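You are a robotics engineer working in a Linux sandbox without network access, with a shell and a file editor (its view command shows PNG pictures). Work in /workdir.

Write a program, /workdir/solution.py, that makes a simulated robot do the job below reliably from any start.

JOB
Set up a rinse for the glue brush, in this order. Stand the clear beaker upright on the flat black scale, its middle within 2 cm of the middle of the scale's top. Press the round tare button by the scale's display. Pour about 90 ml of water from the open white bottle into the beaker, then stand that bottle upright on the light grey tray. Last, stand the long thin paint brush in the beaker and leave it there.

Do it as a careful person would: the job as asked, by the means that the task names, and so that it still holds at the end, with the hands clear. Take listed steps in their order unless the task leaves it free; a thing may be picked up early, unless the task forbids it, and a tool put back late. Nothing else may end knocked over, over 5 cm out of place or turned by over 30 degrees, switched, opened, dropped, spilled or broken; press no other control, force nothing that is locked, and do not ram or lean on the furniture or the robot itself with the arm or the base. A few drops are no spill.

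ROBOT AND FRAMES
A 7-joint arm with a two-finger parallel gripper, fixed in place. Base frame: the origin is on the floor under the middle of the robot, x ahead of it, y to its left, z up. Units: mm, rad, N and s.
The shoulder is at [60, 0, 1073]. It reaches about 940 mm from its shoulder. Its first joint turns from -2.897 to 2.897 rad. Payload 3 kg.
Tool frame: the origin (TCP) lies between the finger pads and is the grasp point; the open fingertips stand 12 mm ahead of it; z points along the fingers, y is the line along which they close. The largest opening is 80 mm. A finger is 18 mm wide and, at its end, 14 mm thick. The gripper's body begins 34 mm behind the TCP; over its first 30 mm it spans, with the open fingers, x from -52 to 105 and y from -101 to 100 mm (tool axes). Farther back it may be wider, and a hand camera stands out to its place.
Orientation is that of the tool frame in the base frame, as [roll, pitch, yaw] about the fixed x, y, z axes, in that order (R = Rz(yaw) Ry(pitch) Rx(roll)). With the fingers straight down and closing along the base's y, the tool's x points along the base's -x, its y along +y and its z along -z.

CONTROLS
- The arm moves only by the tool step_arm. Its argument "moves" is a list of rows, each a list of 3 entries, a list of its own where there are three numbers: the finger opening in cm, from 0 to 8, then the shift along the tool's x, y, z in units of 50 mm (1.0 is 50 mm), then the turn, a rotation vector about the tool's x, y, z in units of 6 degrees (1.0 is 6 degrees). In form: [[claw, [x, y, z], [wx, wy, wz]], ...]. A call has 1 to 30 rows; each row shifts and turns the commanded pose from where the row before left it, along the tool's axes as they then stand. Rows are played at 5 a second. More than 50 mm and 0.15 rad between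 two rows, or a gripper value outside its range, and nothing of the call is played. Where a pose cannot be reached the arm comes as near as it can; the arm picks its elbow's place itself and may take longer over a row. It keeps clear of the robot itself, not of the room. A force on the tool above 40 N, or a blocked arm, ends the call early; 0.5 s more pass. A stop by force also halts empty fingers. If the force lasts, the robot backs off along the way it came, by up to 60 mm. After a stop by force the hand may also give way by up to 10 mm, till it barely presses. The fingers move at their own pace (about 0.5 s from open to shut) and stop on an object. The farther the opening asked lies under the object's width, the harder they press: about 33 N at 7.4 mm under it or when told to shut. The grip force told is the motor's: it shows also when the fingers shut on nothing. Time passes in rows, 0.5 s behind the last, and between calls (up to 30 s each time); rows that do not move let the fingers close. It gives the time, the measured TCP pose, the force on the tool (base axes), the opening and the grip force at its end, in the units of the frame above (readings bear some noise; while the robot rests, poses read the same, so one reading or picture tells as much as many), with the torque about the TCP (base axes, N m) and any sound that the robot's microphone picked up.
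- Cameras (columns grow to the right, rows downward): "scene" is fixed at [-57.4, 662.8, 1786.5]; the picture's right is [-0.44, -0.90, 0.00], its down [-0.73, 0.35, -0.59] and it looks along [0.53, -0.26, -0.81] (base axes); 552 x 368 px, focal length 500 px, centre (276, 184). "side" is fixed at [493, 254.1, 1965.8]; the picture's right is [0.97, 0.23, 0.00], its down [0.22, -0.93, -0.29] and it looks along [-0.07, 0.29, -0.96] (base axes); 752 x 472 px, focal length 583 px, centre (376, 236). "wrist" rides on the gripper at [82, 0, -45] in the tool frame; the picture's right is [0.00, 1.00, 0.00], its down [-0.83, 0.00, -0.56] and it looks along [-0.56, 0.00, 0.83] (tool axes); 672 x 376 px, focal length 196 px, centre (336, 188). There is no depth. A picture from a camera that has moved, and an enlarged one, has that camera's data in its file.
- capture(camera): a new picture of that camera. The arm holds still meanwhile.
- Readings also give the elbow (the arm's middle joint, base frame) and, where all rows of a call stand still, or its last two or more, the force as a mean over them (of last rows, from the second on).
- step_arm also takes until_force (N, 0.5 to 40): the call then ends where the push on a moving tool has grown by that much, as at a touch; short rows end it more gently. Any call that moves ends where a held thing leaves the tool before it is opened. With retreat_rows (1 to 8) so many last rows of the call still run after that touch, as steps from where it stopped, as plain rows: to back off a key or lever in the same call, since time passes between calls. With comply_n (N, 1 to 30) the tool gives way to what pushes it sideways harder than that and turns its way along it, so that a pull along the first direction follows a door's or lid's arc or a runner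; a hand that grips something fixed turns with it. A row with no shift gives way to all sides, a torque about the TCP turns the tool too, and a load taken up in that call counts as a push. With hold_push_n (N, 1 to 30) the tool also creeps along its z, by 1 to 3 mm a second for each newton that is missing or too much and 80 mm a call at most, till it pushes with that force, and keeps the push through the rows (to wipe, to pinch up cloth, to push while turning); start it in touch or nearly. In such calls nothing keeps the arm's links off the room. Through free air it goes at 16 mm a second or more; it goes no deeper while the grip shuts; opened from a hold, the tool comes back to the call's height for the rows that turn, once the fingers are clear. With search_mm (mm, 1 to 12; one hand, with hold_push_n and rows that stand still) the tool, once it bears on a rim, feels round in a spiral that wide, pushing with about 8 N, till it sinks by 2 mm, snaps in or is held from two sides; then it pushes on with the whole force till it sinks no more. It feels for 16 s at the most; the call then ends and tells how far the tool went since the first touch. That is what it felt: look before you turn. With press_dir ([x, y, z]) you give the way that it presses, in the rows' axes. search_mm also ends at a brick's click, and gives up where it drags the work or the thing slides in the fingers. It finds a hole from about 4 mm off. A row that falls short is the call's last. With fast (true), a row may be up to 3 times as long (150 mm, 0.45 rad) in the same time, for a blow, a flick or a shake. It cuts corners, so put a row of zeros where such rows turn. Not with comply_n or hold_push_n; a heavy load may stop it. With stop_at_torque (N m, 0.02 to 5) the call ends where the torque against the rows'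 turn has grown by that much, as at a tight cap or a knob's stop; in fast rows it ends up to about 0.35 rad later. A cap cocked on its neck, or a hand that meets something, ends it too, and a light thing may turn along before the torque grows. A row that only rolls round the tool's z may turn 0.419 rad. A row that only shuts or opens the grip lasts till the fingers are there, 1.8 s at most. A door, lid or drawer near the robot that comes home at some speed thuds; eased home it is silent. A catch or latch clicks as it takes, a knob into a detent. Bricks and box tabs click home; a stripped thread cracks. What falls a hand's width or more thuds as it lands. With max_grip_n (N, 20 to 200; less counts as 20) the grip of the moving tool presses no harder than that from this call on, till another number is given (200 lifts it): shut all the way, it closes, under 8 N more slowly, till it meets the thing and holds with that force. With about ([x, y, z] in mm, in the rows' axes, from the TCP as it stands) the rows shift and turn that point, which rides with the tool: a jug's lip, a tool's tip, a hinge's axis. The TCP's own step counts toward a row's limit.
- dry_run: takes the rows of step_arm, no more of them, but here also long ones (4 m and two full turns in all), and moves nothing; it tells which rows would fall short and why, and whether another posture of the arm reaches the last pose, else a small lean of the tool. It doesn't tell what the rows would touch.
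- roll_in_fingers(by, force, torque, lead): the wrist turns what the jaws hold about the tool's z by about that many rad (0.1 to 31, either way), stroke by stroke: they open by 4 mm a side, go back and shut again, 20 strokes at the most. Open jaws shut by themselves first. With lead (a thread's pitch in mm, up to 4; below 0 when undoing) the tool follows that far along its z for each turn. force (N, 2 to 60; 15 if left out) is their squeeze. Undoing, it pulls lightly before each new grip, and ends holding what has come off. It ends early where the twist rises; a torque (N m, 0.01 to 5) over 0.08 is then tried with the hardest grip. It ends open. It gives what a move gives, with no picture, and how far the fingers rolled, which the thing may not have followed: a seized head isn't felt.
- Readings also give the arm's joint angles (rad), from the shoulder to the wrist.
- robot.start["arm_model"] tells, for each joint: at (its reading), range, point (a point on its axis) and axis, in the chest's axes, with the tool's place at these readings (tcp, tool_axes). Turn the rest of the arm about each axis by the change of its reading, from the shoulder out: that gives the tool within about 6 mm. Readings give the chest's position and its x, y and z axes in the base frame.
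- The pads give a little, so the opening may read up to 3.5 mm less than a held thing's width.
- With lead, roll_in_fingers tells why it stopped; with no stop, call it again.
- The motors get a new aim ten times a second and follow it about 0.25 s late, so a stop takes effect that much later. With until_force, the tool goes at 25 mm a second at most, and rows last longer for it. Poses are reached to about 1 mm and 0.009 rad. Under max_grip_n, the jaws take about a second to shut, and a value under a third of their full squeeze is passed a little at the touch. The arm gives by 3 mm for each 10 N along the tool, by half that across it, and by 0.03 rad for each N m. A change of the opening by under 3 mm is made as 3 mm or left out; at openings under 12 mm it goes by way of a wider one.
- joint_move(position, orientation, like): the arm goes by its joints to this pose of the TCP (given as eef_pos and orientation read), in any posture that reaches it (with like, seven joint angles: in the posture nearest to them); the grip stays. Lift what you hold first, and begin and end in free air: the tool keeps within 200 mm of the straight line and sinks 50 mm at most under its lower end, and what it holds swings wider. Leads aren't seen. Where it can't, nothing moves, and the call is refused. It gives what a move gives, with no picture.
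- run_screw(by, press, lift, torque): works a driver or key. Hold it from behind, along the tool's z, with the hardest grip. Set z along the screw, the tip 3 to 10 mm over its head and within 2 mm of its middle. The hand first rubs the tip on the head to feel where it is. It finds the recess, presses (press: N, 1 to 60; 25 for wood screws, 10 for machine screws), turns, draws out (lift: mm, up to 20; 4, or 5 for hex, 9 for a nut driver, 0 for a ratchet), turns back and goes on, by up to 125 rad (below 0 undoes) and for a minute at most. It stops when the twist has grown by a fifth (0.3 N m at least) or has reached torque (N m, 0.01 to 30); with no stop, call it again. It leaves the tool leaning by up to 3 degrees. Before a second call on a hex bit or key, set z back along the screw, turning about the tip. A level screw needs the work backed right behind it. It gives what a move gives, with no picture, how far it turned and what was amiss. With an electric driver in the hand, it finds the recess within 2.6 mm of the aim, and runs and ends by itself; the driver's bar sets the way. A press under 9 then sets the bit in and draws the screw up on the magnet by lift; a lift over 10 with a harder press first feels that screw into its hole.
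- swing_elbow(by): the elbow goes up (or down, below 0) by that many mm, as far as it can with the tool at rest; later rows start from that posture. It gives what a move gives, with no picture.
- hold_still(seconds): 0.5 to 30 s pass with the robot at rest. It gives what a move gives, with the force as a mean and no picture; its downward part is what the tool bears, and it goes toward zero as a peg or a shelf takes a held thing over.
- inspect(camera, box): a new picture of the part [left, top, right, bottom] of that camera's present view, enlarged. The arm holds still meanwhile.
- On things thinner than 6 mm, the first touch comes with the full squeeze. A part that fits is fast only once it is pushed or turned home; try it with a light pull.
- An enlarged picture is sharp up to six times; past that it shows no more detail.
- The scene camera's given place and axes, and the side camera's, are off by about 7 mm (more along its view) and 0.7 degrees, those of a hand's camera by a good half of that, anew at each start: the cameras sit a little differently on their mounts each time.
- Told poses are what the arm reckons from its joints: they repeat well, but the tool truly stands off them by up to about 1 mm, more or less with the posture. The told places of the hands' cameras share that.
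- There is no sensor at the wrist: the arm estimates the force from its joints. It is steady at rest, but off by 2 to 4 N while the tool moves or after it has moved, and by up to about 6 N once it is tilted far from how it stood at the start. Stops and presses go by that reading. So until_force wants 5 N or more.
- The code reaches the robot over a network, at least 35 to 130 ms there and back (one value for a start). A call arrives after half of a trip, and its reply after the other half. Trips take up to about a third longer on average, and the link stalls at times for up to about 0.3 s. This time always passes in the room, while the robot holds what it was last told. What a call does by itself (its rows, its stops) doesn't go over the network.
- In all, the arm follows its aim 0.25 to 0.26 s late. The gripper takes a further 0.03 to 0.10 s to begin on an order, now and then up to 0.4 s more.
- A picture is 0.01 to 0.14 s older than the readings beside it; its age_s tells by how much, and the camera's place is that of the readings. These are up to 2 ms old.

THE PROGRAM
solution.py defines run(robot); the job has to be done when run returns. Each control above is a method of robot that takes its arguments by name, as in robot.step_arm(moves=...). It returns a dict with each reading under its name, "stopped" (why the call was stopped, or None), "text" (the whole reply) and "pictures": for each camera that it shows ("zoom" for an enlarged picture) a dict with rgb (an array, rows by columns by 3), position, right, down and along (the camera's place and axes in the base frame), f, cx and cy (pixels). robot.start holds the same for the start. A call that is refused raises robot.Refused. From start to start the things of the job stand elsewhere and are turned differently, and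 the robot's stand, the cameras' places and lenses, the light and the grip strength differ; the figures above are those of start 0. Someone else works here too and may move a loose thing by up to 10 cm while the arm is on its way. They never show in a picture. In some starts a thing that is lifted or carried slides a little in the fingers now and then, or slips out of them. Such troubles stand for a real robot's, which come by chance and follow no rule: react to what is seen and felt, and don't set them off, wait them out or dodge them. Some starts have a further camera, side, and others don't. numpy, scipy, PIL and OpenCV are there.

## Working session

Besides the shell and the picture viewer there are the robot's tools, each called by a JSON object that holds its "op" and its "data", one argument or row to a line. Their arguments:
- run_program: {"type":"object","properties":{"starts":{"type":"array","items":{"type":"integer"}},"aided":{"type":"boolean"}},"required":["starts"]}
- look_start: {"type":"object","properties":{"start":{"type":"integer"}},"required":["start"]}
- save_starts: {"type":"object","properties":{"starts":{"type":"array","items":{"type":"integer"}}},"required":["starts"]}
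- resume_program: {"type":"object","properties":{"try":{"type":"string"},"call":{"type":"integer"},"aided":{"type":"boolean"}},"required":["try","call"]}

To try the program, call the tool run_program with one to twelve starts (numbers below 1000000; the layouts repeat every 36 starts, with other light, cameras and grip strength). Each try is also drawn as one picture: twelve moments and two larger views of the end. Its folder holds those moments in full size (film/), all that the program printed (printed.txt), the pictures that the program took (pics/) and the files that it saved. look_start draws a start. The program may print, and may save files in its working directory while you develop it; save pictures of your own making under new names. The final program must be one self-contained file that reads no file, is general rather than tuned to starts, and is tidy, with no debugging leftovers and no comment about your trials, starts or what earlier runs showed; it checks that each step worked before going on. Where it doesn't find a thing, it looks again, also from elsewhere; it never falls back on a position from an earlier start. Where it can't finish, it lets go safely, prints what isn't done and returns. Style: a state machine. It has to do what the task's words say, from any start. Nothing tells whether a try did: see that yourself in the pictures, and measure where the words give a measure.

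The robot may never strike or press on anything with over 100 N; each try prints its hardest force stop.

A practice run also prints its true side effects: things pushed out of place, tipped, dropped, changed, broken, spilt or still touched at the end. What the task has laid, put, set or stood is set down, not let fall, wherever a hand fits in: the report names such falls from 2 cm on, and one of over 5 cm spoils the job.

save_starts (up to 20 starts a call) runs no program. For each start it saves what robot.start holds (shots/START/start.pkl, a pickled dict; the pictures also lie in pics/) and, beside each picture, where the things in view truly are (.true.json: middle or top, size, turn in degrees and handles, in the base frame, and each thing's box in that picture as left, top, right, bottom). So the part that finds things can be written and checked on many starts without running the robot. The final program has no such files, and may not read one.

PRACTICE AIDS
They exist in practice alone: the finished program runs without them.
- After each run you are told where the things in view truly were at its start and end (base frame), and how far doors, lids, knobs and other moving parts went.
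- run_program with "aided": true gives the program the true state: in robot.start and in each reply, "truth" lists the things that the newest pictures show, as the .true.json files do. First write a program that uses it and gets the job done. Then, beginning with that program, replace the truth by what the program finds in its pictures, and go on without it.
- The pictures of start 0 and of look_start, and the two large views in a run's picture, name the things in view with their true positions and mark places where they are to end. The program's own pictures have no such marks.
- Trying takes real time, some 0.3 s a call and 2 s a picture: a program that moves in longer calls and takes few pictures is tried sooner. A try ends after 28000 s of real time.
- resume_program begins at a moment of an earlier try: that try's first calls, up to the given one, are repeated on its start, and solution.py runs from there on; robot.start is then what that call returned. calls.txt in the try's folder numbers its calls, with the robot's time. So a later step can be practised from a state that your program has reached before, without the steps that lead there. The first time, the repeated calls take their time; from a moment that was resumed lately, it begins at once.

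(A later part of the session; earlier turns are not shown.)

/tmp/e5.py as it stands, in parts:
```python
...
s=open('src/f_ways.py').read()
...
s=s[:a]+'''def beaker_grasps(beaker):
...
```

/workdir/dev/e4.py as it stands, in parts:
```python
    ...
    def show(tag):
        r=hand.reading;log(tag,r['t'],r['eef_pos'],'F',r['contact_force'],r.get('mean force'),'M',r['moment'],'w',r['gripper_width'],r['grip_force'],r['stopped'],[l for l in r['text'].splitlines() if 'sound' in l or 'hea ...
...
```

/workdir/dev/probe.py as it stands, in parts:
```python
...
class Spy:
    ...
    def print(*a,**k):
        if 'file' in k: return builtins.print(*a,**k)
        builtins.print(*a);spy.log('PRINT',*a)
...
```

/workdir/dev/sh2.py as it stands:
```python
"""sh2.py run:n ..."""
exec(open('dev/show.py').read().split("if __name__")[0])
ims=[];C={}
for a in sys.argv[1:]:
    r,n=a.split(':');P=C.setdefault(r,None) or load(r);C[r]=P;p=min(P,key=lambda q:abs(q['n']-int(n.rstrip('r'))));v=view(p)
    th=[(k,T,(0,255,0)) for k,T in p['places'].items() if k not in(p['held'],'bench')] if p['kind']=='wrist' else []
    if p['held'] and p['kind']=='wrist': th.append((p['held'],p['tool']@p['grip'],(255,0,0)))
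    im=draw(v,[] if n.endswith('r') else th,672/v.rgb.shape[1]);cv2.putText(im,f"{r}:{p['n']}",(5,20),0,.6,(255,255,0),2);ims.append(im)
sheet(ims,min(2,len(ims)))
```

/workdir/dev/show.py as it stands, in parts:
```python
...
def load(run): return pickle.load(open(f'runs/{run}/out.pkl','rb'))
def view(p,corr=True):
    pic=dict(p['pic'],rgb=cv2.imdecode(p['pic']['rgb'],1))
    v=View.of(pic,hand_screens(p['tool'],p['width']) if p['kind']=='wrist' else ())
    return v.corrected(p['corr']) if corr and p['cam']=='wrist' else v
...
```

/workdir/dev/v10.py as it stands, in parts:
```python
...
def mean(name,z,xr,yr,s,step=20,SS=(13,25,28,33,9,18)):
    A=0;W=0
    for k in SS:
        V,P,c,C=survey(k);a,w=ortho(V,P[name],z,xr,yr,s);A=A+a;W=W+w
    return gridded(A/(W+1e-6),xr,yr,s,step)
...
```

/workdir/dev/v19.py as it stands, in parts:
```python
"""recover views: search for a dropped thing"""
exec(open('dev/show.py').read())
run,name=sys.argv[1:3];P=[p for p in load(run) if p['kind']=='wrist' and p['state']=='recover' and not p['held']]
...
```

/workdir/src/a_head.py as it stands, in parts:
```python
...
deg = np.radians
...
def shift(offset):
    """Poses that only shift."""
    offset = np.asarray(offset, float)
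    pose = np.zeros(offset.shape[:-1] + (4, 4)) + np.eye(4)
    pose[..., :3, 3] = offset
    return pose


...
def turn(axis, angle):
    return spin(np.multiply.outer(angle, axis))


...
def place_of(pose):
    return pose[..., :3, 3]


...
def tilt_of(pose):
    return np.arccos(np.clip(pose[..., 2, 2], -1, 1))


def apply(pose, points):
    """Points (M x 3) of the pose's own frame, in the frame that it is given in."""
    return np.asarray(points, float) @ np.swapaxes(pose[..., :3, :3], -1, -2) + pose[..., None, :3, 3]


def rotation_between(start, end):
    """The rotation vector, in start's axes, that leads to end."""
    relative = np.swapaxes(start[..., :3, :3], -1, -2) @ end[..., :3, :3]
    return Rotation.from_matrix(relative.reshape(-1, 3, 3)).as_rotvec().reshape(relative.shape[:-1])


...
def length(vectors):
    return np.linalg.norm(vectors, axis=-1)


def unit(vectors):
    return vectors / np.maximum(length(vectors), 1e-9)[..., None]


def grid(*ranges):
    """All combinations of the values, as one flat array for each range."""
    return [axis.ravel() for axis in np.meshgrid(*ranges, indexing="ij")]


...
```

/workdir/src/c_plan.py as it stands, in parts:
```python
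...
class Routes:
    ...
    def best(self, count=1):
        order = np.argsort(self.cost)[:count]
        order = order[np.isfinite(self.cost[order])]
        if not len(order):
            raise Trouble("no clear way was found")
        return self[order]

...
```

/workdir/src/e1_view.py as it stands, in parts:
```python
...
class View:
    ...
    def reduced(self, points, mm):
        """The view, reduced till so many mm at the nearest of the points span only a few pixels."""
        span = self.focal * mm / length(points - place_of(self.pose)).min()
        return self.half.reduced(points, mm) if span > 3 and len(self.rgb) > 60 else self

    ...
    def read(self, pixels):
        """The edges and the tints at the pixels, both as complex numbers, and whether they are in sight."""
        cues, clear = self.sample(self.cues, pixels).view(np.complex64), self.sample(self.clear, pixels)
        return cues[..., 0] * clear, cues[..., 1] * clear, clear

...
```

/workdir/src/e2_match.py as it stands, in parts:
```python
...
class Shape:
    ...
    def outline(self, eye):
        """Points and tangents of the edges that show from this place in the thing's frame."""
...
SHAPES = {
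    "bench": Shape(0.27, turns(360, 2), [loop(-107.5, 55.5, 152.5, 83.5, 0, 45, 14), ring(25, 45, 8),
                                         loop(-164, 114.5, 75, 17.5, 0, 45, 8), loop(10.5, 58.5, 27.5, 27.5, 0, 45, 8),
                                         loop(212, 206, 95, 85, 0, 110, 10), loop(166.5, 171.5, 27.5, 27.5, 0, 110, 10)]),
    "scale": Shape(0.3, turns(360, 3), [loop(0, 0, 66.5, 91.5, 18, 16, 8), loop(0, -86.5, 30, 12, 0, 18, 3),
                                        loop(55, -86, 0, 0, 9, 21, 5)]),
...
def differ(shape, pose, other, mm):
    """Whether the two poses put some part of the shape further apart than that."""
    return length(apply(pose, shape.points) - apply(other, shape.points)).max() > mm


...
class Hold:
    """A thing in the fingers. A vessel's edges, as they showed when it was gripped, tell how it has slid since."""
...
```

{"op": "run_program", "data": {
  "starts": [22,25,13,11],
  "aided": true
}}

```text
start 22: the program ran to its end; ended at 458 s after 357 calls; force stops 0; side effects: none; picture: runs/021_start22/film.png
truly, at the start (base frame, mm): beaker middle [441.0, 378.0, 938.0], turned -41.0 degrees; bench scale middle [692.0, 375.0, 909.0], turned -24.0 degrees; bench scale tare button middle [707.0, 274.0, 919.0], slid to -0.0 (shut 0.0, open 2.0); rinse water bottle middle [454.0, 238.0, 974.0], turned -146.0 degrees; parts tray middle [339.0, 591.0, 905.0], turned -56.0 degrees; small paint brush middle [102.0, 683.0, 905.0], turned 147.0 degrees; red emergency stop button middle [320.0, 738.0, 965.0], slid to 0.0 (shut 0.0, open 6.0); blue reset button middle [267.0, 798.0, 950.0], slid to -0.0 (shut 0.0, open 3.0)
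truly, at the end (base frame, mm): beaker middle [689.0, 374.0, 956.0], turned -101.0 degrees; bench scale middle [692.0, 375.0, 909.0], turned -24.0 degrees; bench scale tare button middle [707.0, 274.0, 919.0], slid to -0.0 (shut 0.0, open 2.0); rinse water bottle middle [338.0, 590.0, 981.0], turned 84.0 degrees; parts tray middle [339.0, 591.0, 905.0], turned -56.0 degrees; small paint brush middle [715.0, 348.0, 1018.0], turned 134.0 degrees; lid middle [552.0, 198.0, 908.0], turned -45.0 degrees; purple start button middle [622.0, 679.0, 1015.0], slid to -0.0 (shut 0.0, open 3.0)
truly, parts that move: bench scale tare button slides from 0 (shut) to 2 (open) mm: -0 at the start, -0 to 1.5 on the way, -0 at the end; red emergency stop button slides from 0 (shut) to 6 (open) mm: 0 at the start, 0 to 0 on the way, 0 at the end; blue reset button slides from 0 (shut) to 3 (open) mm: -0 at the start, -0 to -0 on the way, -0 at the end; purple start button slides from 0 (shut) to 3 (open) mm: -0 at the start, -0 to -0 on the way, -0 at the end; cure time dial turns from 0 (shut) to 110 (open) degrees: 0 at the start, 0 to 0 on the way, 0 at the end; main switch turns from 0 (shut) to 90 (open) degrees: 90 at the start, 90 to 90 on the way, 90 at the end; curing drawer slides from 0 (shut) to 115 (open) mm: 0 at the start, 0 to 0 on the way, 0 at the end; conveyor switch turns from 0 (shut) to 70 (open) degrees: 0 at the start, 0 to 0 on the way, 0 at the end
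place_beaker: sabotage
poured 91.9 g
place_brush: sabotage
all done

start 25: the program ran to its end; ended at 658 s after 588 calls; force stops 0; side effects: none; picture: runs/021_start25/film.png
truly, at the start (base frame, mm): beaker middle [426.0, -160.0, 938.0], turned 159.0 degrees; bench scale middle [705.0, -224.0, 909.0], turned -51.0 degrees; bench scale tare button middle [672.0, -321.0, 919.0], slid to -0.0 (shut 0.0, open 2.0); rinse water bottle middle [469.0, 153.0, 974.0], turned 89.0 degrees; parts tray middle [475.0, 362.0, 905.0], turned 14.0 degrees; small paint brush middle [370.0, 200.0, 905.0], turned -90.0 degrees; lid middle [430.0, -300.0, 908.0], turned -90.0 degrees
truly, at the end (base frame, mm): beaker middle [703.0, -226.0, 956.0], turned -155.0 degrees; bench scale middle [705.0, -224.0, 909.0], turned -51.0 degrees; bench scale tare button middle [672.0, -321.0, 919.0], slid to -0.0 (shut 0.0, open 2.0); rinse water bottle middle [473.0, 364.0, 980.0], turned -93.0 degrees; parts tray middle [475.0, 362.0, 905.0], turned 14.0 degrees; small paint brush middle [712.0, -191.0, 1018.0], turned -104.0 degrees; purple start button middle [820.0, -10.0, 1015.0], slid to -0.0 (shut 0.0, open 3.0); lid middle [430.0, -300.0, 908.0], turned -90.0 degrees; cure time dial middle [820.0, 80.0, 1019.0], turned to 0.0 degrees (shut 0.0, open 110.0); curing drawer middle [810.0, 35.0, 927.0], slid to 0.0 (shut 0.0, open 115.0)
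truly, parts that move: bench scale tare button slides from 0 (shut) to 2 (open) mm: -0 at the start, -0 to 1.5 on the way, -0 at the end; purple start button slides from 0 (shut) to 3 (open) mm: -0 at the start, -0 to -0 on the way, -0 at the end; cure time dial turns from 0 (shut) to 110 (open) degrees: 0 at the start, 0 to 0 on the way, 0 at the end; curing drawer slides from 0 (shut) to 115 (open) mm: 0 at the start, 0 to 0 on the way, 0 at the end; red emergency stop button slides from 0 (shut) to 6 (open) mm: 0 at the start, 0 to 0 on the way, 0 at the end; main switch turns from 0 (shut) to 90 (open) degrees: 90 at the start, 90 to 90 on the way, 90 at the end; conveyor switch turns from 0 (shut) to 70 (open) degrees: 0 at the start, 0 to 0 on the way, 0 at the end; blue reset button slides from 0 (shut) to 3 (open) mm: -0 at the start, -0 to -0 on the way, -0 at the end
place_beaker: sabotage
pour: the bottle has slid in the fingers
poured 90.7 g
place_brush: the arm stopped short (stopped in row 3: the held thing left the tool; the commanded pose is now the measured one)
place_brush: sabotage
all done

start 13: the program ran to its end; ended at 512 s after 379 calls; force stops 0; side effects: brush was dropped, not set down; picture: runs/021_start13/film.png
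truly, at the start (base frame, mm): beaker middle [567.0, 567.0, 938.0], turned 40.0 degrees; bench scale middle [749.0, 264.0, 909.0], turned -2.0 degrees; bench scale tare button middle [800.0, 176.0, 919.0], slid to -0.0 (shut 0.0, open 2.0); rinse water bottle middle [384.0, 486.0, 974.0], turned -27.0 degrees; parts tray middle [307.0, 593.0, 905.0], turned 95.0 degrees; small paint brush middle [126.0, 629.0, 905.0], turned -145.0 degrees
truly, at the end (base frame, mm): beaker middle [748.0, 264.0, 956.0], turned 0.0 degrees; bench scale middle [749.0, 264.0, 909.0], turned -2.0 degrees; bench scale tare button middle [800.0, 176.0, 919.0], slid to -0.0 (shut 0.0, open 2.0); rinse water bottle middle [312.0, 594.0, 981.0], turned -7.0 degrees; parts tray middle [307.0, 593.0, 905.0], turned 95.0 degrees; small paint brush middle [715.0, 280.0, 922.0], turned 92.0 degrees; lid middle [622.0, 128.0, 908.0], turned -45.0 degrees; purple start button middle [693.0, 608.0, 1015.0], slid to -0.0 (shut 0.0, open 3.0)
truly, parts that move: bench scale tare button slides from 0 (shut) to 2 (open) mm: -0 at the start, -0 to 1.5 on the way, -0 at the end; purple start button slides from 0 (shut) to 3 (open) mm: -0 at the start, -0 to -0 on the way, -0 at the end; red emergency stop button slides from 0 (shut) to 6 (open) mm: 0 at the start, 0 to 0 on the way, 0 at the end; cure time dial turns from 0 (shut) to 110 (open) degrees: 0 at the start, 0 to 0 on the way, 0 at the end; main switch turns from 0 (shut) to 90 (open) degrees: 90 at the start, 90 to 90 on the way, 90 at the end; curing drawer slides from 0 (shut) to 115 (open) mm: -0 at the start, -0 to -0 on the way, -0 at the end; conveyor switch turns from 0 (shut) to 70 (open) degrees: 0 at the start, 0 to 0 on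 the way, 0 at the end; blue reset button slides from 0 (shut) to 3 (open) mm: -0 at the start, -0 to -0 on the way, -0 at the end
poured 90.5 g
place_brush: sabotage
take_brush: the brush isn't where it was
take_brush: the brush isn't where it was
take_brush: the brush isn't where it was
take_brush: the brush isn't where it was
take_brush: the brush isn't where it was
take_brush: the brush isn't where it was
not done: the brush in the beaker

start 11: the program ran to its end; ended at 207 s after 104 calls; force stops 0; side effects: beaker tipped; picture: runs/021_start11/film.png
truly, at the start (base frame, mm): beaker middle [459.0, 395.0, 938.0], turned -138.0 degrees; bench scale middle [713.0, 295.0, 909.0], turned -43.0 degrees; bench scale tare button middle [694.0, 195.0, 919.0], slid to -0.0 (shut 0.0, open 2.0); rinse water bottle middle [497.0, 209.0, 974.0], turned -145.0 degrees; parts tray middle [162.0, 451.0, 905.0], turned 45.0 degrees; small paint brush middle [-2.0, 571.0, 905.0], turned 101.0 degrees; lid middle [516.0, 92.0, 908.0], turned -45.0 degrees
truly, at the end (base frame, mm): beaker middle [520.0, 488.0, 928.0], turned -23.0 degrees; bench scale middle [713.0, 295.0, 909.0], turned -43.0 degrees; bench scale tare button middle [694.0, 195.0, 919.0], slid to -0.0 (shut 0.0, open 2.0); rinse water bottle middle [497.0, 209.0, 974.0], turned -145.0 degrees; parts tray middle [162.0, 451.0, 905.0], turned 45.0 degrees; small paint brush middle [-2.0, 571.0, 905.0], turned 101.0 degrees; lid middle [516.0, 92.0, 908.0], turned -45.0 degrees; purple start button middle [587.0, 573.0, 1015.0], slid to -0.0 (shut 0.0, open 3.0); cure time dial middle [523.0, 637.0, 1019.0], turned to 0.0 degrees (shut 0.0, open 110.0)
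truly, parts that move: bench scale tare button slides from 0 (shut) to 2 (open) mm: -0 at the start, -0 to -0 on the way, -0 at the end; purple start button slides from 0 (shut) to 3 (open) mm: -0 at the start, -0 to -0 on the way, -0 at the end; cure time dial turns from 0 (shut) to 110 (open) degrees: 0 at the start, 0 to 0 on the way, 0 at the end; curing drawer slides from 0 (shut) to 115 (open) mm: 0 at the start, 0 to 0 on the way, -0 at the end; red emergency stop button slides from 0 (shut) to 6 (open) mm: 0 at the start, 0 to 0 on the way, 0 at the end; main switch turns from 0 (shut) to 90 (open) degrees: 90 at the start, 90 to 90 on the way, 90 at the end; conveyor switch turns from 0 (shut) to 70 (open) degrees: 0 at the start, 0 to 0 on the way, 0 at the end; blue reset button slides from 0 (shut) to 3 (open) mm: -0 at the start, -0 to -0 on the way, -0 at the end
place_beaker: sabotage
take_beaker: there is no room for the hand at the beaker
take_beaker: there is no room for the hand at the beaker
take_beaker: there is no room for the hand at the beaker
take_beaker: there is no room for the hand at the beaker
take_beaker: there is no room for the hand at the beaker
take_beaker: there is no room for the hand at the beaker
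not done: the beaker on the scale, the tare, the water, the bottle on the tray, the brush in the beaker
```

```bash
cd /workdir && for s in 22 25; do echo == $s; grep -E "SLIDE|MOVED|FOLLOWED|PRINT|errs|find.*(beaker|brush)" runs/021_start$s/log.txt | cut -c1-170; done; echo == 13;  grep -A22 SABOTAGED runs/021_start13/log.txt | cut -c1-170
```

```text
== 22
[18 32s]   find /0.32 beaker
[18 32s]   find /0.24 brush
[18 32s]   errs beaker [-0.8  1.1] scale [-1.3  0.9] 0.0 bottle [-0.6  0.9] tray [0.2 0.1] -0.3 brush [-1.8  1.1] -0.4 corr [-0.9  2.1 -3.4]
[33 82s] TRUE SLIDE beaker [ 15.8   8.5 109.7] total [ 15.8   8.5 109.7] tilt 88 z 929.0 w 80.0
[35 85s] TRUE SLIDE beaker [-5.3 61.1 34.7] total [ 10.5  69.6 144.4] tilt 88 z 929.0 w 80.0
[36 87s] PRINT place_beaker: sabotage
[38 89s] TRUE SLIDE beaker [-3.8 35.5 18.6] total [  6.8 105.1 163.1] tilt 88 z 929.0 w 0.0
[50 106s]   find /0.18 beaker
[50 106s]   errs  scale [-1.3  0.9] 0.0 bottle [-0.6  0.9] tray [0.2 0.1] -0.3 brush [-1.8  1.1] -0.4 corr [-0.9  2.1 -3.4]
[68 142s]   find /0.27 beaker
[68 142s]   find /0.23 brush
[68 142s]   errs beaker [-2.1  1.1] scale [-1.3  1.3] 0.3 bottle [-0.3  0.8] tray [-0.3 -0.2] -0.3 brush [-1.8  0.1] -0.3 corr [-0.8  1.9 -3.2]
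[233 337s] PRINT poured 91.9 g
[332 419s] TRUE SLIDE brush [93.9  5.  72.6] total [93.9  5.  72.6] tilt 60 z 1018.0 w 79.5
[334 422s] TRUE SLIDE brush [ 3.1 -0.3  3.4] total [97.1  4.7 75.9] tilt 60 z 1018.0 w 79.5
[335 424s] PRINT place_brush: sabotage
[337 426s] TRUE SLIDE brush [27.3  1.1 29.6] total [124.4   5.8 105.5] tilt 60 z 1018.0 w 0.0
[348 440s]   find /0.23 brush
[348 440s]   errs beaker [1.7 2.3] scale [-1.3  1.3] 0.3 bottle [0.7 0.8] tray [-0.3 -0.2] -0.3 brush [-1.5  0.3] 1.0 corr [-0.8  1.9 -3.2]
[357 458s] PRINT all done
[357 458s]   errs beaker [1.7 2.3] scale [-1.3  1.3] 0.3 bottle [0.7 0.8] tray [-0.3 -0.2] -0.3 brush [-4.3  0. ] -2.5 corr [-0.8  1.9 -3.2]
== 25
[18 33s]   find /0.31 beaker
[18 33s]   find /0.27 brush
[18 33s]   errs beaker [-0.8 -1.4] scale [-0.8 -1.4] -0.6 bottle [-0.5 -0.4] tray [-1.8 -0.2] 0.3 brush [-0.3  1.1] -0.9 corr [-0.8  4.   2.3]
[33 82s] TRUE SLIDE beaker [21.  30.8 39.5] total [21.  30.8 39.5] tilt 1 z 938.0 w 79.9
[35 85s] TRUE SLIDE beaker [36.3 49.8 32.5] total [57.3 80.5 72.1] tilt 0 z 938.0 w 79.9
[36 86s] PRINT place_beaker: sabotage
[38 89s] TRUE SLIDE beaker [21.7 27.6 19. ] total [ 79.  108.1  91.1] tilt 0 z 938.0 w 0.0
[50 106s]   find /0.40 beaker
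[50 106s]   errs beaker [-2.3 -0.8] scale [-0.8 -1.4] -0.6 bottle [-0.5 -0.4] tray [-37.8  56.6] 85.6 brush [-0.3  1.1] -0.9 corr [-0.8  4.   2.3]
[207 258s]   FOLLOWED [ 1.   0.  -6.3] 0.0deg err [-4.2  4.5 -0.3] tilt 88.8/85
[307 325s] TRUE SLIDE bottle [2.3 0.3 1.1] total [2.3 0.3 1.1] tilt 59 z 1006.0 w 59.4
[327 340s]   FOLLOWED [  2.    0.1 -10.4] 0.0deg err [-7.5  7.   1.2] tilt 94.5/87
[333 346s] PRINT pour: the bottle has slid in the fingers
[353 374s]   errs beaker [1.2 0.6] scale [-0.8 -1.4] -0.6 bottle [-2.  -1.6] tray [-3.   2.1] 0.4 brush [-0.3  1.1] -0.9 corr [-0.8  4.   2.3]
[418 441s] PRINT poured 90.7 g
[475 511s] TRUE SLIDE brush [-3.   1.7 98.8] total [-3.   1.7 98.8] tilt 32 z 905.0 w 0.0
[475 511s] PRINT place_brush: the arm stopped short (stopped in row 3: the held thing left the tool; the commanded pose is now the measured one)
[477 513s] TRUE SLIDE brush [-5.2 -0.5 39.7] total [ -8.2   1.2 138.5] tilt 36 z 905.0 w 0.0
[489 526s]   find /0.35 brush
[489 526s]   errs beaker [1.2 0.6] scale [-0.8 -1.4] -0.6 bottle [ 2.7 -2.2] tray [-3.   2.1] 0.4 brush [-0.9 -1.4] -0.7 corr [-0.8  4.   2.3]
[519 574s] TRUE SLIDE brush [-59.9  74.4 135.2] total [-59.9  74.4 135.2] tilt 75 z 904.0 w 79.6
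[521 576s] TRUE SLIDE brush [-8.7  0.9 19.1] total [-68.6  75.3 154.3] tilt 72 z 904.0 w 79.6
[522 578s] PRINT place_brush: sabotage
[524 581s] TRUE SLIDE brush [-16.3  -0.3  35.8] total [-84.9  75.  190.1] tilt 72 z 904.0 w 0.0
[535 593s]   find /0.35 brush
[535 593s]   errs beaker [1.2 0.6] scale [-0.8 -1.4] -0.6 bottle [ 2.7 -2.2] tray [-3.   2.1] 0.4 brush [-1.5  0.3] 1.4 corr [-0.8  4.   2.3]
[588 658s] PRINT all done
[588 658s]   errs beaker [1.2 0.6] scale [-0.8 -1.4] -0.6 bottle [ 2.7 -2.2] tray [-3.   2.1] 0.4 brush [-1.9  0.8] 4.7 corr [-0.8  4.   2.3]
== 13
[257 287s] SABOTAGED
[257 287s]   watch  | beaker [-2.9 -0.4]
[257 287s] PRINT place_brush: sabotage
[257 287s] STATE recover cpu 79
[259 290s] TRUE SLIDE brush [-15.5   0.   35.9] total [-93.9   3.6 199.9] tilt 18 z 923.0 w 0.0
[270 305s]   locate  bench 0.36/0.36 True
[270 305s]   locate  scale 0.64 True
[270 305s]   locate  tray 0.29/0.30 True
[270 305s]   locate  bottle 0.28/0.20 True
[270 305s]   locate  beaker 0.35 True
[270 305s]   find /0.25 brush
[270 305s]   errs beaker [-2.9 -0.4] scale [ 0.1 -0.7] -0.9 bottle [-4.2 -1.9] tray [ 0.8 -0.9] -0.6 brush [-1.7 -1.2] -1.3 corr [ 2.1  1.5 -2.9]
[270 305s] STATE take_brush cpu 87
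[273 320s]   watch  scale 0.66 beaker 0.49 brush 0.21 | brush [-1.7 -1.2] -1.3
[275 323s]   watch  scale 0.68 beaker 0.33 brush 0.07/0.12 | brush [-1.7 -1.2] -1.3
[275 323s] PRINT take_brush: the brush isn't where it was
[275 323s] STATE recover cpu 95
[285 338s]   locate  bench 0.36/0.36 True
[285 338s]   locate  scale 0.64 True
[285 338s]   locate  tray 0.32 True
[285 338s]   locate  bottle 0.26/0.12 True
[285 338s]   locate  beaker 0.36 True
[285 338s]   locate  brush 0.24 True
```

```bash
cd /workdir && grep -E "locate  tray" runs/021_start25/log.txt | head -3; tail -32 runs/021_start13/log.txt | grep -v locate | cut -c1-170; python - <<'E'
import pickle
C=pickle.load(open('runs/021_start13/calls.pkl','rb'))
for c in C[-42:-10]:
    if c['name']=='step_arm': print(c['n'],c['eef_pos'],c['gripper_width'],c['T']['brush']['centre'],c['T']['brush']['yaw'])
E
python dev/sh2.py 021_start25:150 021_start25:203 021_start25:207 021_start25:327 021_start13:275 021_start13:367
```

```text
[50 106s]   locate  tray 0.10/0.20 True
[353 374s]   locate  tray 0.06/0.29 True
[489 526s]   locate  tray 0.34 True
[343 456s] STOP step_arm stopped in row 10: the force on the tool changed by as much as was asked; the commanded pose now lies on the r [728.9, 194.1, 932.6] [-0.7, -1.4,
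[345 457s]   watch  scale 0.54 beaker 0.20 | brush [-1.7 -1.2] -1.3
[346 458s] TRUTH MOVED brush [687.0, 267.0, 923.0] 122.0 -> [690.0, 269.0, 922.0] 120.0 tilt 89
[347 459s] TRUTH MOVED brush [690.0, 269.0, 922.0] 120.0 -> [710.0, 279.0, 922.0] 112.0 tilt 54
[347 459s] PRINT take_brush: the brush isn't where it was
[347 459s] STATE recover cpu 139
[357 474s]   errs beaker [-2.9 -0.4] scale [ 0.1 -0.7] -0.9 bottle [-4.2 -1.9] tray [ 0.8 -0.9] -0.6 brush [-0.9 -3.2] -2.6 corr [ 2.1  1.5 -2.9]
[357 474s] STATE take_brush cpu 144
[360 484s]   watch  scale 0.67 beaker 0.50 | brush [-0.9 -3.2] -2.6
[362 486s]   watch  scale 0.69 beaker 0.38 | brush [-0.9 -3.2] -2.6
[364 490s]   watch  scale 0.67 beaker 0.29 | brush [-0.9 -3.2] -2.6
[365 493s] STOP step_arm stopped in row 10: the force on the tool changed by as much as was asked; the commanded pose now lies on the r [738.4, 195.4, 932.8] [-0.3, -0.9,
[367 494s]   watch  scale 0.53 beaker 0.10/0.12 | brush [-0.9 -3.2] -2.6
[369 496s] TRUTH MOVED brush [709.0, 278.0, 923.0] 111.0 -> [715.0, 280.0, 922.0] 92.0 tilt 108
[369 496s] PRINT take_brush: the brush isn't where it was
[369 496s] STATE recover cpu 147
[379 512s]   errs beaker [-2.9 -0.4] scale [ 0.1 -0.7] -0.9 bottle [-4.2 -1.9] tray [ 0.8 -0.9] -0.6 brush [-0.4 -1.4] 0.6 corr [ 2.1  1.5 -2.9]
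[379 512s] STATE give_up cpu 159
[379 512s] PRINT not done: the brush in the beaker
[379 512s] END cpu 159
339 [751.0, 157.6, 1033.3] 40.0 [687.0, 267.0, 923.0] 122.0
341 [737.4, 179.2, 969.6] 40.0 [687.0, 267.0, 923.0] 122.0
343 [728.9, 194.1, 932.6] 40.0 [687.0, 267.0, 923.0] 122.0
344 [728.9, 194.0, 935.9] 40.0 [687.0, 267.0, 923.0] 122.0
346 [728.7, 194.5, 936.6] 0.0 [690.0, 269.0, 922.0] 120.0
347 [728.7, 194.4, 935.5] 40.0 [710.0, 279.0, 922.0] 112.0
348 [622.5, 140.6, 1209.3] 40.0 [710.0, 279.0, 922.0] 112.0
350 [593.8, 226.7, 1209.9] 80.1 [710.0, 279.0, 922.0] 112.0
353 [593.4, 226.8, 1210.3] 80.1 [710.0, 279.0, 922.0] 112.0
356 [593.8, 226.7, 1210.1] 80.1 [710.0, 279.0, 922.0] 112.0
359 [626.0, 128.3, 1210.3] 40.0 [710.0, 279.0, 922.0] 112.0
361 [751.9, 156.4, 1033.4] 40.0 [710.0, 279.0, 922.0] 112.0
363 [742.7, 179.4, 968.6] 40.0 [710.0, 279.0, 922.0] 112.0
365 [738.4, 195.4, 932.8] 40.0 [710.0, 279.0, 922.0] 112.0
366 [737.5, 195.0, 935.2] 40.0 [710.0, 279.0, 922.0] 112.0
368 [737.7, 195.2, 936.3] 0.0 [709.0, 278.0, 923.0] 111.0
369 [737.8, 194.9, 935.4] 40.0 [715.0, 280.0, 922.0] 92.0
```

View /workdir/dev/out.png

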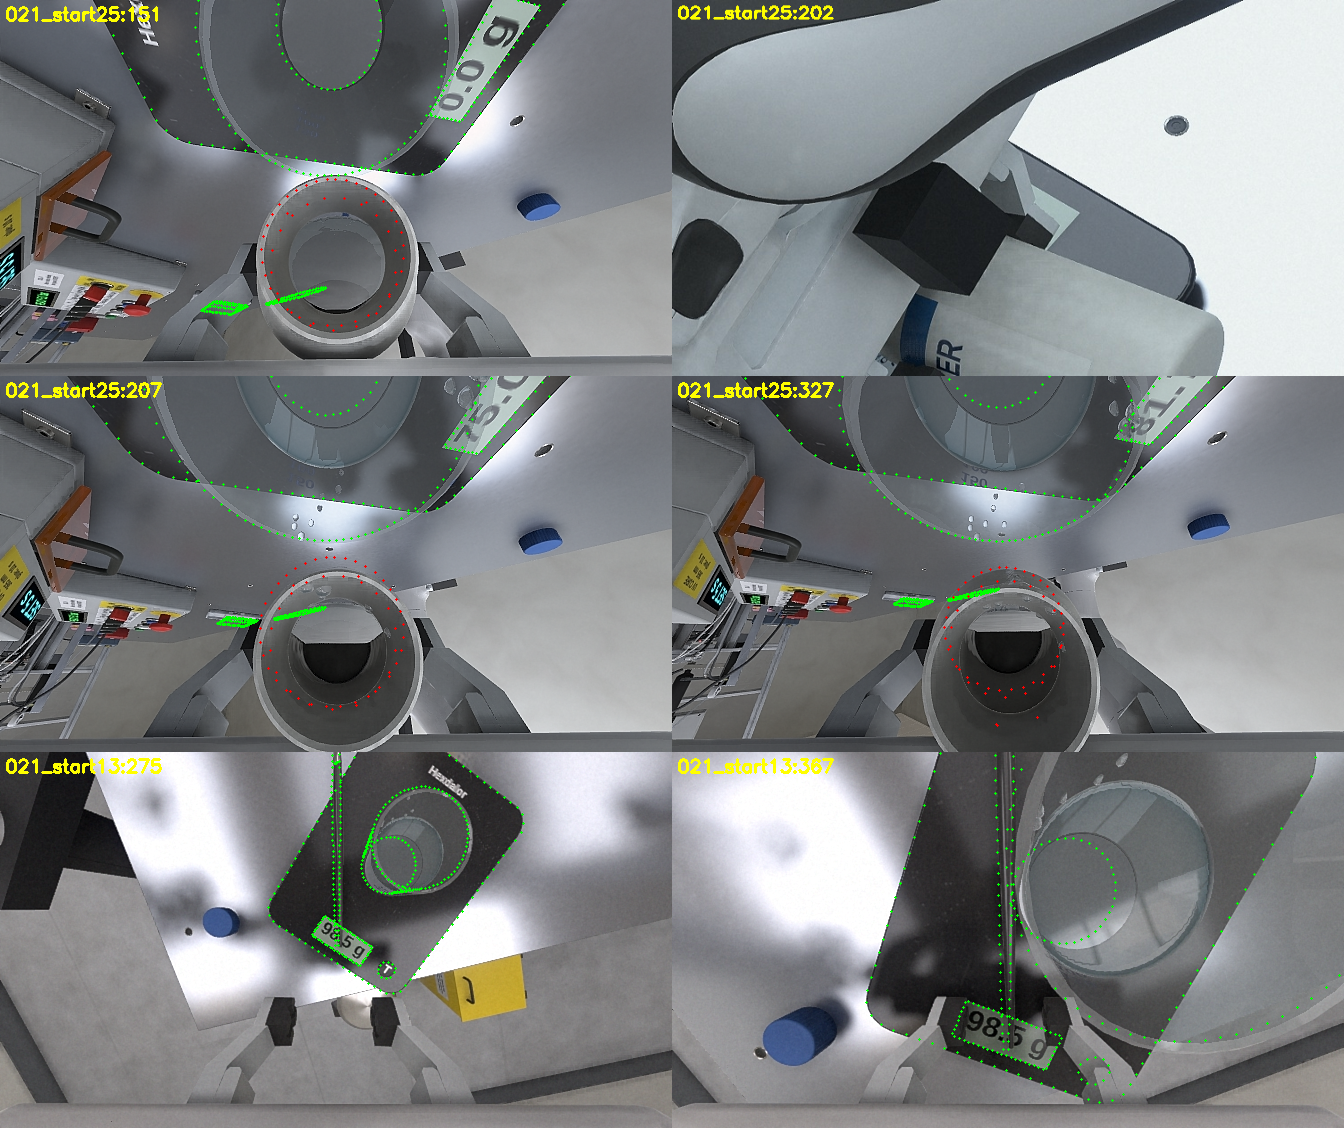

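```bash
cd /workdir && cat > dev/v20.py <<'E'
"""replay the tracker on recorded holds; compare lip/centre/tilt with truth"""
exec(open('dev/show.py').read())
VAR=sys.argv[1]
class H2(Hold):
    def __init__(s,name,place,tool,width,view):
        s.name,s.width=name,width;s.grip=s.first_grip=inv(tool)@place;eye=place_of(inv(place)@view.pose)
        edges=SHAPES[name].edges[0] if name=='bottle' else SHAPES[name].outline(eye)
        if name=='bottle': view=replace(view,screens=())
        across=np.c_[unit(np.cross(edges[:,3:],edges[:,:3]-eye)),0*edges[:,3:]]
        band=edges+np.multiply.outer(np.arange(-4,4.1,.25),across)
        match,_=s.reduced(view,tool).match(place,band);best=match.max(0)
        s.edges=band[match.argmax(0),np.arange(len(best))][best>.4*best.max()]
    def follow(s,view,tool): Hold.follow(s,replace(view,screens=()),tool)
for run in sys.argv[2:]:
    P=[p for p in load(run) if p['kind']=='wrist'];h=None;out=[]
    for i,p in enumerate(P):
        if p['held'] not in('bottle','beaker'): h=None;continue
        if h is None:
            q=P[i-1];h=(H2 if VAR=='new' else Hold)(p['held'],q['tool']@p['grip'],q['tool'],58,view(q));out.append([p['held'],0,0,0,0,[]])
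        g=h.grip;h.follow(view(p),p['tool']);pose=p['tool']@h.grip;T=p['T'][h.name]
        e=length(apply(pose,[[0,0,74 if h.name=='bottle' else 37.5]])[0]-T['centre']);dt=np.degrees(tilt_of(pose))-T['tilt']
        if e>30: continue
        o=out[-1];o[1]+=1;o[2]=max(o[2],e);o[3]=max(o[3],dt,key=abs);o[4]+=h.grip is not g
        if h.grip is not g: o[5].append(f"{p['n']}:{place_of(inv(h.first_grip))-place_of(inv(h.grip))}/{np.degrees(length(rotation_between(h.first_grip,h.grip))):.0f}d e{e:.0f} dt{dt:.0f}")
    print(run,*[f"{o[0][:3]} n{o[1]} e{o[2]:.1f} dt{o[3]:.1f} {' '.join(o[5])}" for o in out],sep=' | ',flush=True)
E
R="021_start25 021_start22 021_start13 020_start28 019_start9 019_start13 018_start0 018_start13 018_start28 018_start30 018_start27 018_start32 018_start9 016_start1 016_start4 016_start21"
(python dev/v20.py old $R > /tmp/a.txt & python dev/v20.py new $R > /tmp/b.txt; wait); cat /tmp/a.txt; echo; cat /tmp/b.txt
```

```text
021_start25 | bea n1 e1.7 dt0.1  | bea n7 e1.1 dt0.3  | bot n45 e11.1 dt7.5 207:[ 1.   0.  -6.3]/0d e6 dt4 327:[  2.    0.1 -10.4]/0d e10 dt7 | bot n33 e2.3 dt-0.9 
021_start22 | bea n1 e1.8 dt0.0  | bea n12 e1.8 dt-1.9  | bot n48 e2.4 dt-1.0 
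021_start13 | bea n12 e4.5 dt0.5 33:[-1.7  0.  -2.6]/0d e4 dt0 43:[0. 0. 0.]/0d e1 dt0 | bot n39 e6.4 dt2.1 123:[-2.9  0.   5. ]/2d e6 dt2 163:[-1.8  0.   1. ]/2d e2 dt2
020_start28 | bea n1 e0.5 dt0.0  | bea n15 e2.0 dt0.3  | bot n35 e2.6 dt0.6 
019_start9 | bea n1 e0.8 dt0.0  | bea n8 e13.6 dt-1.0  | bot n45 e4.0 dt0.5 184:[0.6 0.  3.1]/0d e4 dt-0 232:[0. 0. 0.]/0d e0 dt0
019_start13 | bea n11 e4.8 dt2.9 35:[-0.6  0.  -2.9]/3d e4 dt3 | bot n28 e1.4 dt0.7  | bot n36 e2.1 dt-1.0 
018_start0 | bea n12 e1.9 dt0.3  | bea n4 e0.9 dt0.3  | bot n31 e1.8 dt-0.8 
018_start13 | bea n11 e2.5 dt-0.8  | bot n40 e1.5 dt-0.7 
018_start28 | bea n13 e2.2 dt0.3  | bot n35 e3.9 dt0.6 107:[ 1.6  0.  -3.2]/0d e3 dt-0 184:[-0.5  0.  -0.9]/0d e1 dt0
018_start30 | bea n8 e3.9 dt2.0 31:[1.7 0.  2.7]/1d e3 dt1 35:[1.7 0.  2.7]/2d e3 dt2 43:[0.2 0.  1. ]/0d e2 dt0 45:[-1.6 -0.  -1.6]/0d e3 dt0 | bot n41 e4.7 dt-2.0 106:[ 1.2 -0.   3.9]/2d e4 dt-2 161:[ 2.7 -0.   0.7]/2d e1 dt-2
018_start27 | bea n16 e1.3 dt-0.6  | bot n1 e1.2 dt0.1  | bot n40 e1.9 dt-0.7 
018_start32 | bea n11 e2.5 dt3.0 31:[-0. -0. -0.]/3d e2 dt3 | bot n45 e1.5 dt0.5 
018_start9 | bea n8 e0.9 dt0.4  | bot n44 e4.8 dt-0.8 138:[2.  0.  3.5]/0d e5 dt-0
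016_start1 | bea n8 e1.5 dt0.4  | bot n33 e1.0 dt0.5 
016_start4 | bea n7 e1.1 dt0.1  | bot n35 e1.9 dt-0.9 
016_start21 | bea n7 e2.4 dt0.3  | bot n40 e2.1 dt1.1 

021_start25 | bea n1 e1.7 dt0.1  | bea n7 e1.1 dt0.3  | bot n45 e4.1 dt6.0 223:[-0.7  0.  -3.1]/1d e3 dt2 335:[-0.9 -0.   0.5]/1d e3 dt-6 | bot n33 e2.3 dt-0.9 
021_start22 | bea n1 e1.8 dt0.0  | bea n12 e1.8 dt-1.9  | bot n48 e6.7 dt3.9 213:[ 1.7 -0.  -5.4]/3d e6 dt3
021_start13 | bea n12 e9.9 dt3.2 35:[-2.8  0.  -2.3]/2d e4 dt1 45:[-5.  -0.   6.3]/3d e9 dt3 | bot n39 e1.6 dt-0.7 
020_start28 | bea n1 e0.5 dt0.0  | bea n15 e2.0 dt0.3  | bot n35 e2.6 dt0.6 
019_start9 | bea n1 e0.8 dt0.0  | bea n8 e13.6 dt-1.0  | bot n45 e3.6 dt2.0 184:[-0.8  0.   2.7]/2d e3 dt1
019_start13 | bea n11 e10.2 dt2.9 35:[-0.6  0.  -2.9]/3d e4 dt3 43:[-5.8 -0.   6.3]/3d e10 dt-1 | bot n28 e1.4 dt0.7  | bot n36 e2.1 dt-1.0 
018_start0 | bea n12 e1.9 dt0.3  | bea n4 e0.9 dt0.3  | bot n31 e1.8 dt-0.8 
018_start13 | bea n11 e2.5 dt-0.8  | bot n40 e1.5 dt-0.7 
018_start28 | bea n13 e2.2 dt0.3  | bot n35 e4.2 dt2.1 99:[-0.6  0.  -3.1]/2d e4 dt2
018_start30 | bea n8 e5.3 dt3.2 31:[2.7 0.  2.4]/1d e3 dt1 33:[2.1 0.  4.6]/3d e4 dt1 41:[3.8 0.  3.1]/2d e4 dt1 | bot n41 e4.9 dt-0.7 106:[-0.2 -0.   3.6]/0d e3 dt-0 161:[ 1.7  0.  -1. ]/0d e1 dt-0
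018_start27 | bea n16 e1.3 dt-0.6  | bot n1 e1.2 dt0.1  | bot n40 e2.6 dt1.7 174:[ 1.  -0.   1.8]/2d e2 dt2 231:[ 0.8  0.  -0.5]/0d e1 dt0
018_start32 | bea n11 e7.9 dt3.0 31:[-0. -0. -0.]/3d e2 dt3 37:[-0.5  0.   3.1]/6d e5 dt0 41:[1.5 0.  7.8]/3d e8 dt-3 | bot n45 e1.5 dt0.5 
018_start9 | bea n8 e0.9 dt0.4  | bot n44 e3.7 dt1.9 138:[0.1 0.  2.2]/2d e3 dt1
016_start1 | bea n8 e1.5 dt0.4  | bot n33 e1.0 dt0.5 
016_start4 | bea n7 e1.1 dt0.1  | bot n35 e1.9 dt-0.9 
016_start21 | bea n7 e2.4 dt0.3  | bot n40 e2.1 dt1.1 
```

```bash
cd /workdir && cat > dev/v21.py <<'E'
"""raw tracker scores per frame against the first grip"""
exec(open('dev/v20.py').read().split("for run in")[0])
def raw(h,v,tool):
    if h.name=='bottle': v=replace(v,screens=())
    x,z,twist=grid(np.arange(-10,11),np.arange(-10,11),np.arange(-21,22,1.5))
    grips=shift(np.c_[x,0*x,z])@turn(Y,deg(twist))@h.grip
    m,_=h.reduced(v,tool).match(tool@grips,h.edges);slid=place_of(inv(grips))-place_of(inv(h.grip))
    sc=m.mean(1)-.012*length(slid)-.006*abs(twist);b=sc.argmax();return sc[len(sc)//2],sc[b],slid[b],twist[b],grips[b]
for run in sys.argv[3:]:
    P=[p for p in load(run) if p['kind']=='wrist'];h=None
    for i,p in enumerate(P):
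        if p['held'] not in('bottle','beaker'): h=None;continue
        if h is None: q=P[i-1];h=H2(p['held'],q['tool']@p['grip'],q['tool'],58,view(q))
        s0,s1,slid,tw,g=raw(h,view(p),p['tool']);T=p['T'][h.name];pose=p['tool']@h.grip;c=[[0,0,74 if h.name=='bottle' else 37.5]]
        e=apply(inv(pose),[T['centre']])[0]-c[0];dt=T['tilt']-np.degrees(tilt_of(pose))
        if length(e)<30 and (sys.argv[2]=='all' or (s0<.45*s1 and differ(SHAPES[h.name],g,h.grip,3))): print(run[2:],p['n'],h.name[:3],f"tilt {T['tilt']} true {e} {dt:.0f} | {s0:.2f} {s1:.2f}",-slid,f'{tw:.1f} left {length(apply(p["tool"]@g,c)[0]-T["centre"]):.1f} {T["tilt"]-np.degrees(tilt_of(p["tool"]@g)):.0f}')
E
R="021_start22 021_start13 020_start28 019_start9 019_start13 018_start0 018_start13 018_start28 018_start30 018_start27 018_start32 018_start9 016_start1 016_start4 016_start21"
(python dev/v21.py new all 021_start25 | sed -n '10,54p' > /tmp/a.txt & python dev/v21.py new some $R > /tmp/b.txt; wait); cat /tmp/a.txt | awk 'NR%2==0'; echo; head -50 /tmp/b.txt; wc -l /tmp/b.txt
```

```text
1_start25 110 bot tilt 0 true [-0.8  0.1  0.2] -0 | 0.41 0.41 [-0. -0. -0.] 0.0 left 0.8 -0
1_start25 114 bot tilt 0 true [-0.4 -0.3 -0. ] -0 | 0.42 0.42 [-0. -0. -0.] 0.0 left 0.5 -0
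1_start25 118 bot tilt 0 true [ 0.3 -0.8  0.3] -0 | 0.40 0.40 [-0. -0. -0.] 0.0 left 0.9 -0
1_start25 122 bot tilt 0 true [-0.5 -0.  -0. ] -0 | 0.29 0.33 [-0.5  0.  -0.9] 0.0 left 0.9 -0
1_start25 126 bot tilt 25 true [-0.8 -0.1  0.1] 0 | 0.32 0.40 [ 0.5 -0.   0.9] 0.0 left 1.6 0
1_start25 130 bot tilt 60 true [ 0.1 -0.8  0.3] -0 | 0.17 0.26 [ 0. -0. -0.] -1.5 left 0.9 -2
1_start25 139 bot tilt 65 true [ 0.  -0.9 -0.2] -0 | 0.21 0.25 [ 0.4  0.  -1.4] 0.0 left 1.5 -0
1_start25 147 bot tilt 70 true [ 0.  -0.5 -0. ] -0 | 0.26 0.32 [ 0.4  0.  -1.4] 0.0 left 1.4 -0
1_start25 155 bot tilt 75 true [ 0.1 -0.5 -0.7] -0 | 0.29 0.35 [-0.5  0.  -0.9] -1.5 left 1.0 -2
1_start25 163 bot tilt 80 true [-0.1 -0.3 -1. ] -0 | 0.35 0.35 [-0. -0. -0.] 0.0 left 1.0 -0
1_start25 175 bot tilt 84 true [-1.  -0.4  0. ] -0 | 0.34 0.34 [-1.8  0.  -1.3] -1.5 left 1.8 -2
1_start25 191 bot tilt 87 true [-0.4 -0.4 -0.4] -0 | 0.34 0.37 [ 0.4  0.  -1.4] 0.0 left 1.3 -0
1_start25 207 bot tilt 85 true [ 0.7 -0.7 -0.2] -4 | 0.13 0.24 [ 0.3  0.  -1.4] 1.5 left 1.3 -2
1_start25 223 bot tilt 86 true [ 0.4 -0.6 -0.3] -4 | 0.10 0.21 [-0.7  0.  -3.1] 1.5 left 2.9 -2
1_start25 239 bot tilt 87 true [ 0.2 -0.6 -0.3] -4 | 0.13 0.23 [-1.9  0.  -1.2] 0.0 left 2.3 -4
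1_start25 255 bot tilt 88 true [ 0.5 -1.1 -0.3] -3 | 0.15 0.23 [ 0.3  0.  -1.4] 1.5 left 1.5 -2
1_start25 271 bot tilt 88 true [ 0.7 -0.4  0. ] -4 | 0.15 0.22 [-0.2  0.  -2.2] 1.5 left 2.3 -3
1_start25 287 bot tilt 87 true [ 1.3 -0.4  0.4] -6 | -0.01 0.20 [-2.4  0.  -2.1] 0.0 left 4.5 -6
1_start25 303 bot tilt 88 true [ 1.5 -0.6 -0.5] -6 | -0.01 0.20 [-2.4  0.  -2.1] 0.0 left 4.2 -6
1_start25 319 bot tilt 88 true [ 1.8 -0.7 -0.3] -6 | -0.01 0.21 [-2.4  0.  -2.1] 0.0 left 4.6 -6
1_start25 335 bot tilt 7 true [2.6 0.3 0.5] 7 | 0.08 0.29 [-0.9 -0.   0.5] 1.5 left 3.2 6
1_start25 339 bot tilt 7 true [ 2.5 -1.1  0.3] 7 | -0.04 0.27 [-1.4  0.  -0.3] 1.5 left 3.8 6

1_start13 33 bea tilt 0 true [ 1.6 -0.6 -0.3] 0 | 0.07 0.25 [-1.7  0.  -2.6] 0.0 left 4.2 0
1_start13 35 bea tilt 0 true [ 1.4  0.1 -0.1] 0 | 0.11 0.27 [-2.8  0.  -2.3] 1.5 left 4.3 -1
8_start28 135 bot tilt 85 true [1.1 0.4 0.2] 0 | 0.09 0.28 [-0.6  0.  -3.1] -1.5 left 3.9 -1
8_start28 143 bot tilt 89 true [ 0.4 -0.3 -0.3] 0 | 0.08 0.28 [-0.6  0.  -3.1] -1.5 left 3.2 -1
8_start28 147 bot tilt 90 true [0.3 0.1 0.3] -1 | 0.11 0.30 [-0.6  0.  -3.1] -1.5 left 3.6 -2
8_start28 155 bot tilt 92 true [0.8 0.1 0.1] -0 | 0.07 0.28 [-0.6  0.  -3.1] -1.5 left 3.7 -2
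8_start28 163 bot tilt 93 true [ 1.  -0.2  0. ] -0 | 0.04 0.28 [ 1.1  0.  -4.1] 0.0 left 4.1 -0
8_start28 166 bot tilt 93 true [ 1.1 -0.2  0. ] -0 | 0.04 0.28 [ 1.1  0.  -4.1] 0.0 left 4.1 -0
8_start28 169 bot tilt 93 true [ 1.1 -0.2  0. ] -0 | 0.04 0.28 [ 1.1  0.  -4.1] 0.0 left 4.1 -0
8_start30 37 bea tilt 0 true [ 0.6  1.6 -0.5] -1 | 0.08 0.24 [3.  0.  3.3] 0.0 left 4.8 -1
8_start27 194 bot tilt 88 true [1.9 0.2 0.1] 0 | 0.16 0.47 [-1.3 -0.   1.8] -3.0 left 4.0 -3
8_start9 138 bot tilt 89 true [ 0.4 -0.6 -1. ] 0 | 0.23 0.51 [0.1 0.  2.2] -1.5 left 3.3 -1
8_start9 154 bot tilt 93 true [ 0.9 -0.2 -1. ] 0 | 0.18 0.57 [0.1 0.  2.2] -1.5 left 3.4 -1
8_start9 163 bot tilt 94 true [ 1.1  0.2 -1.1] 0 | 0.24 0.60 [0.1 0.  2.2] -1.5 left 3.6 -1
14 /tmp/b.txt
```

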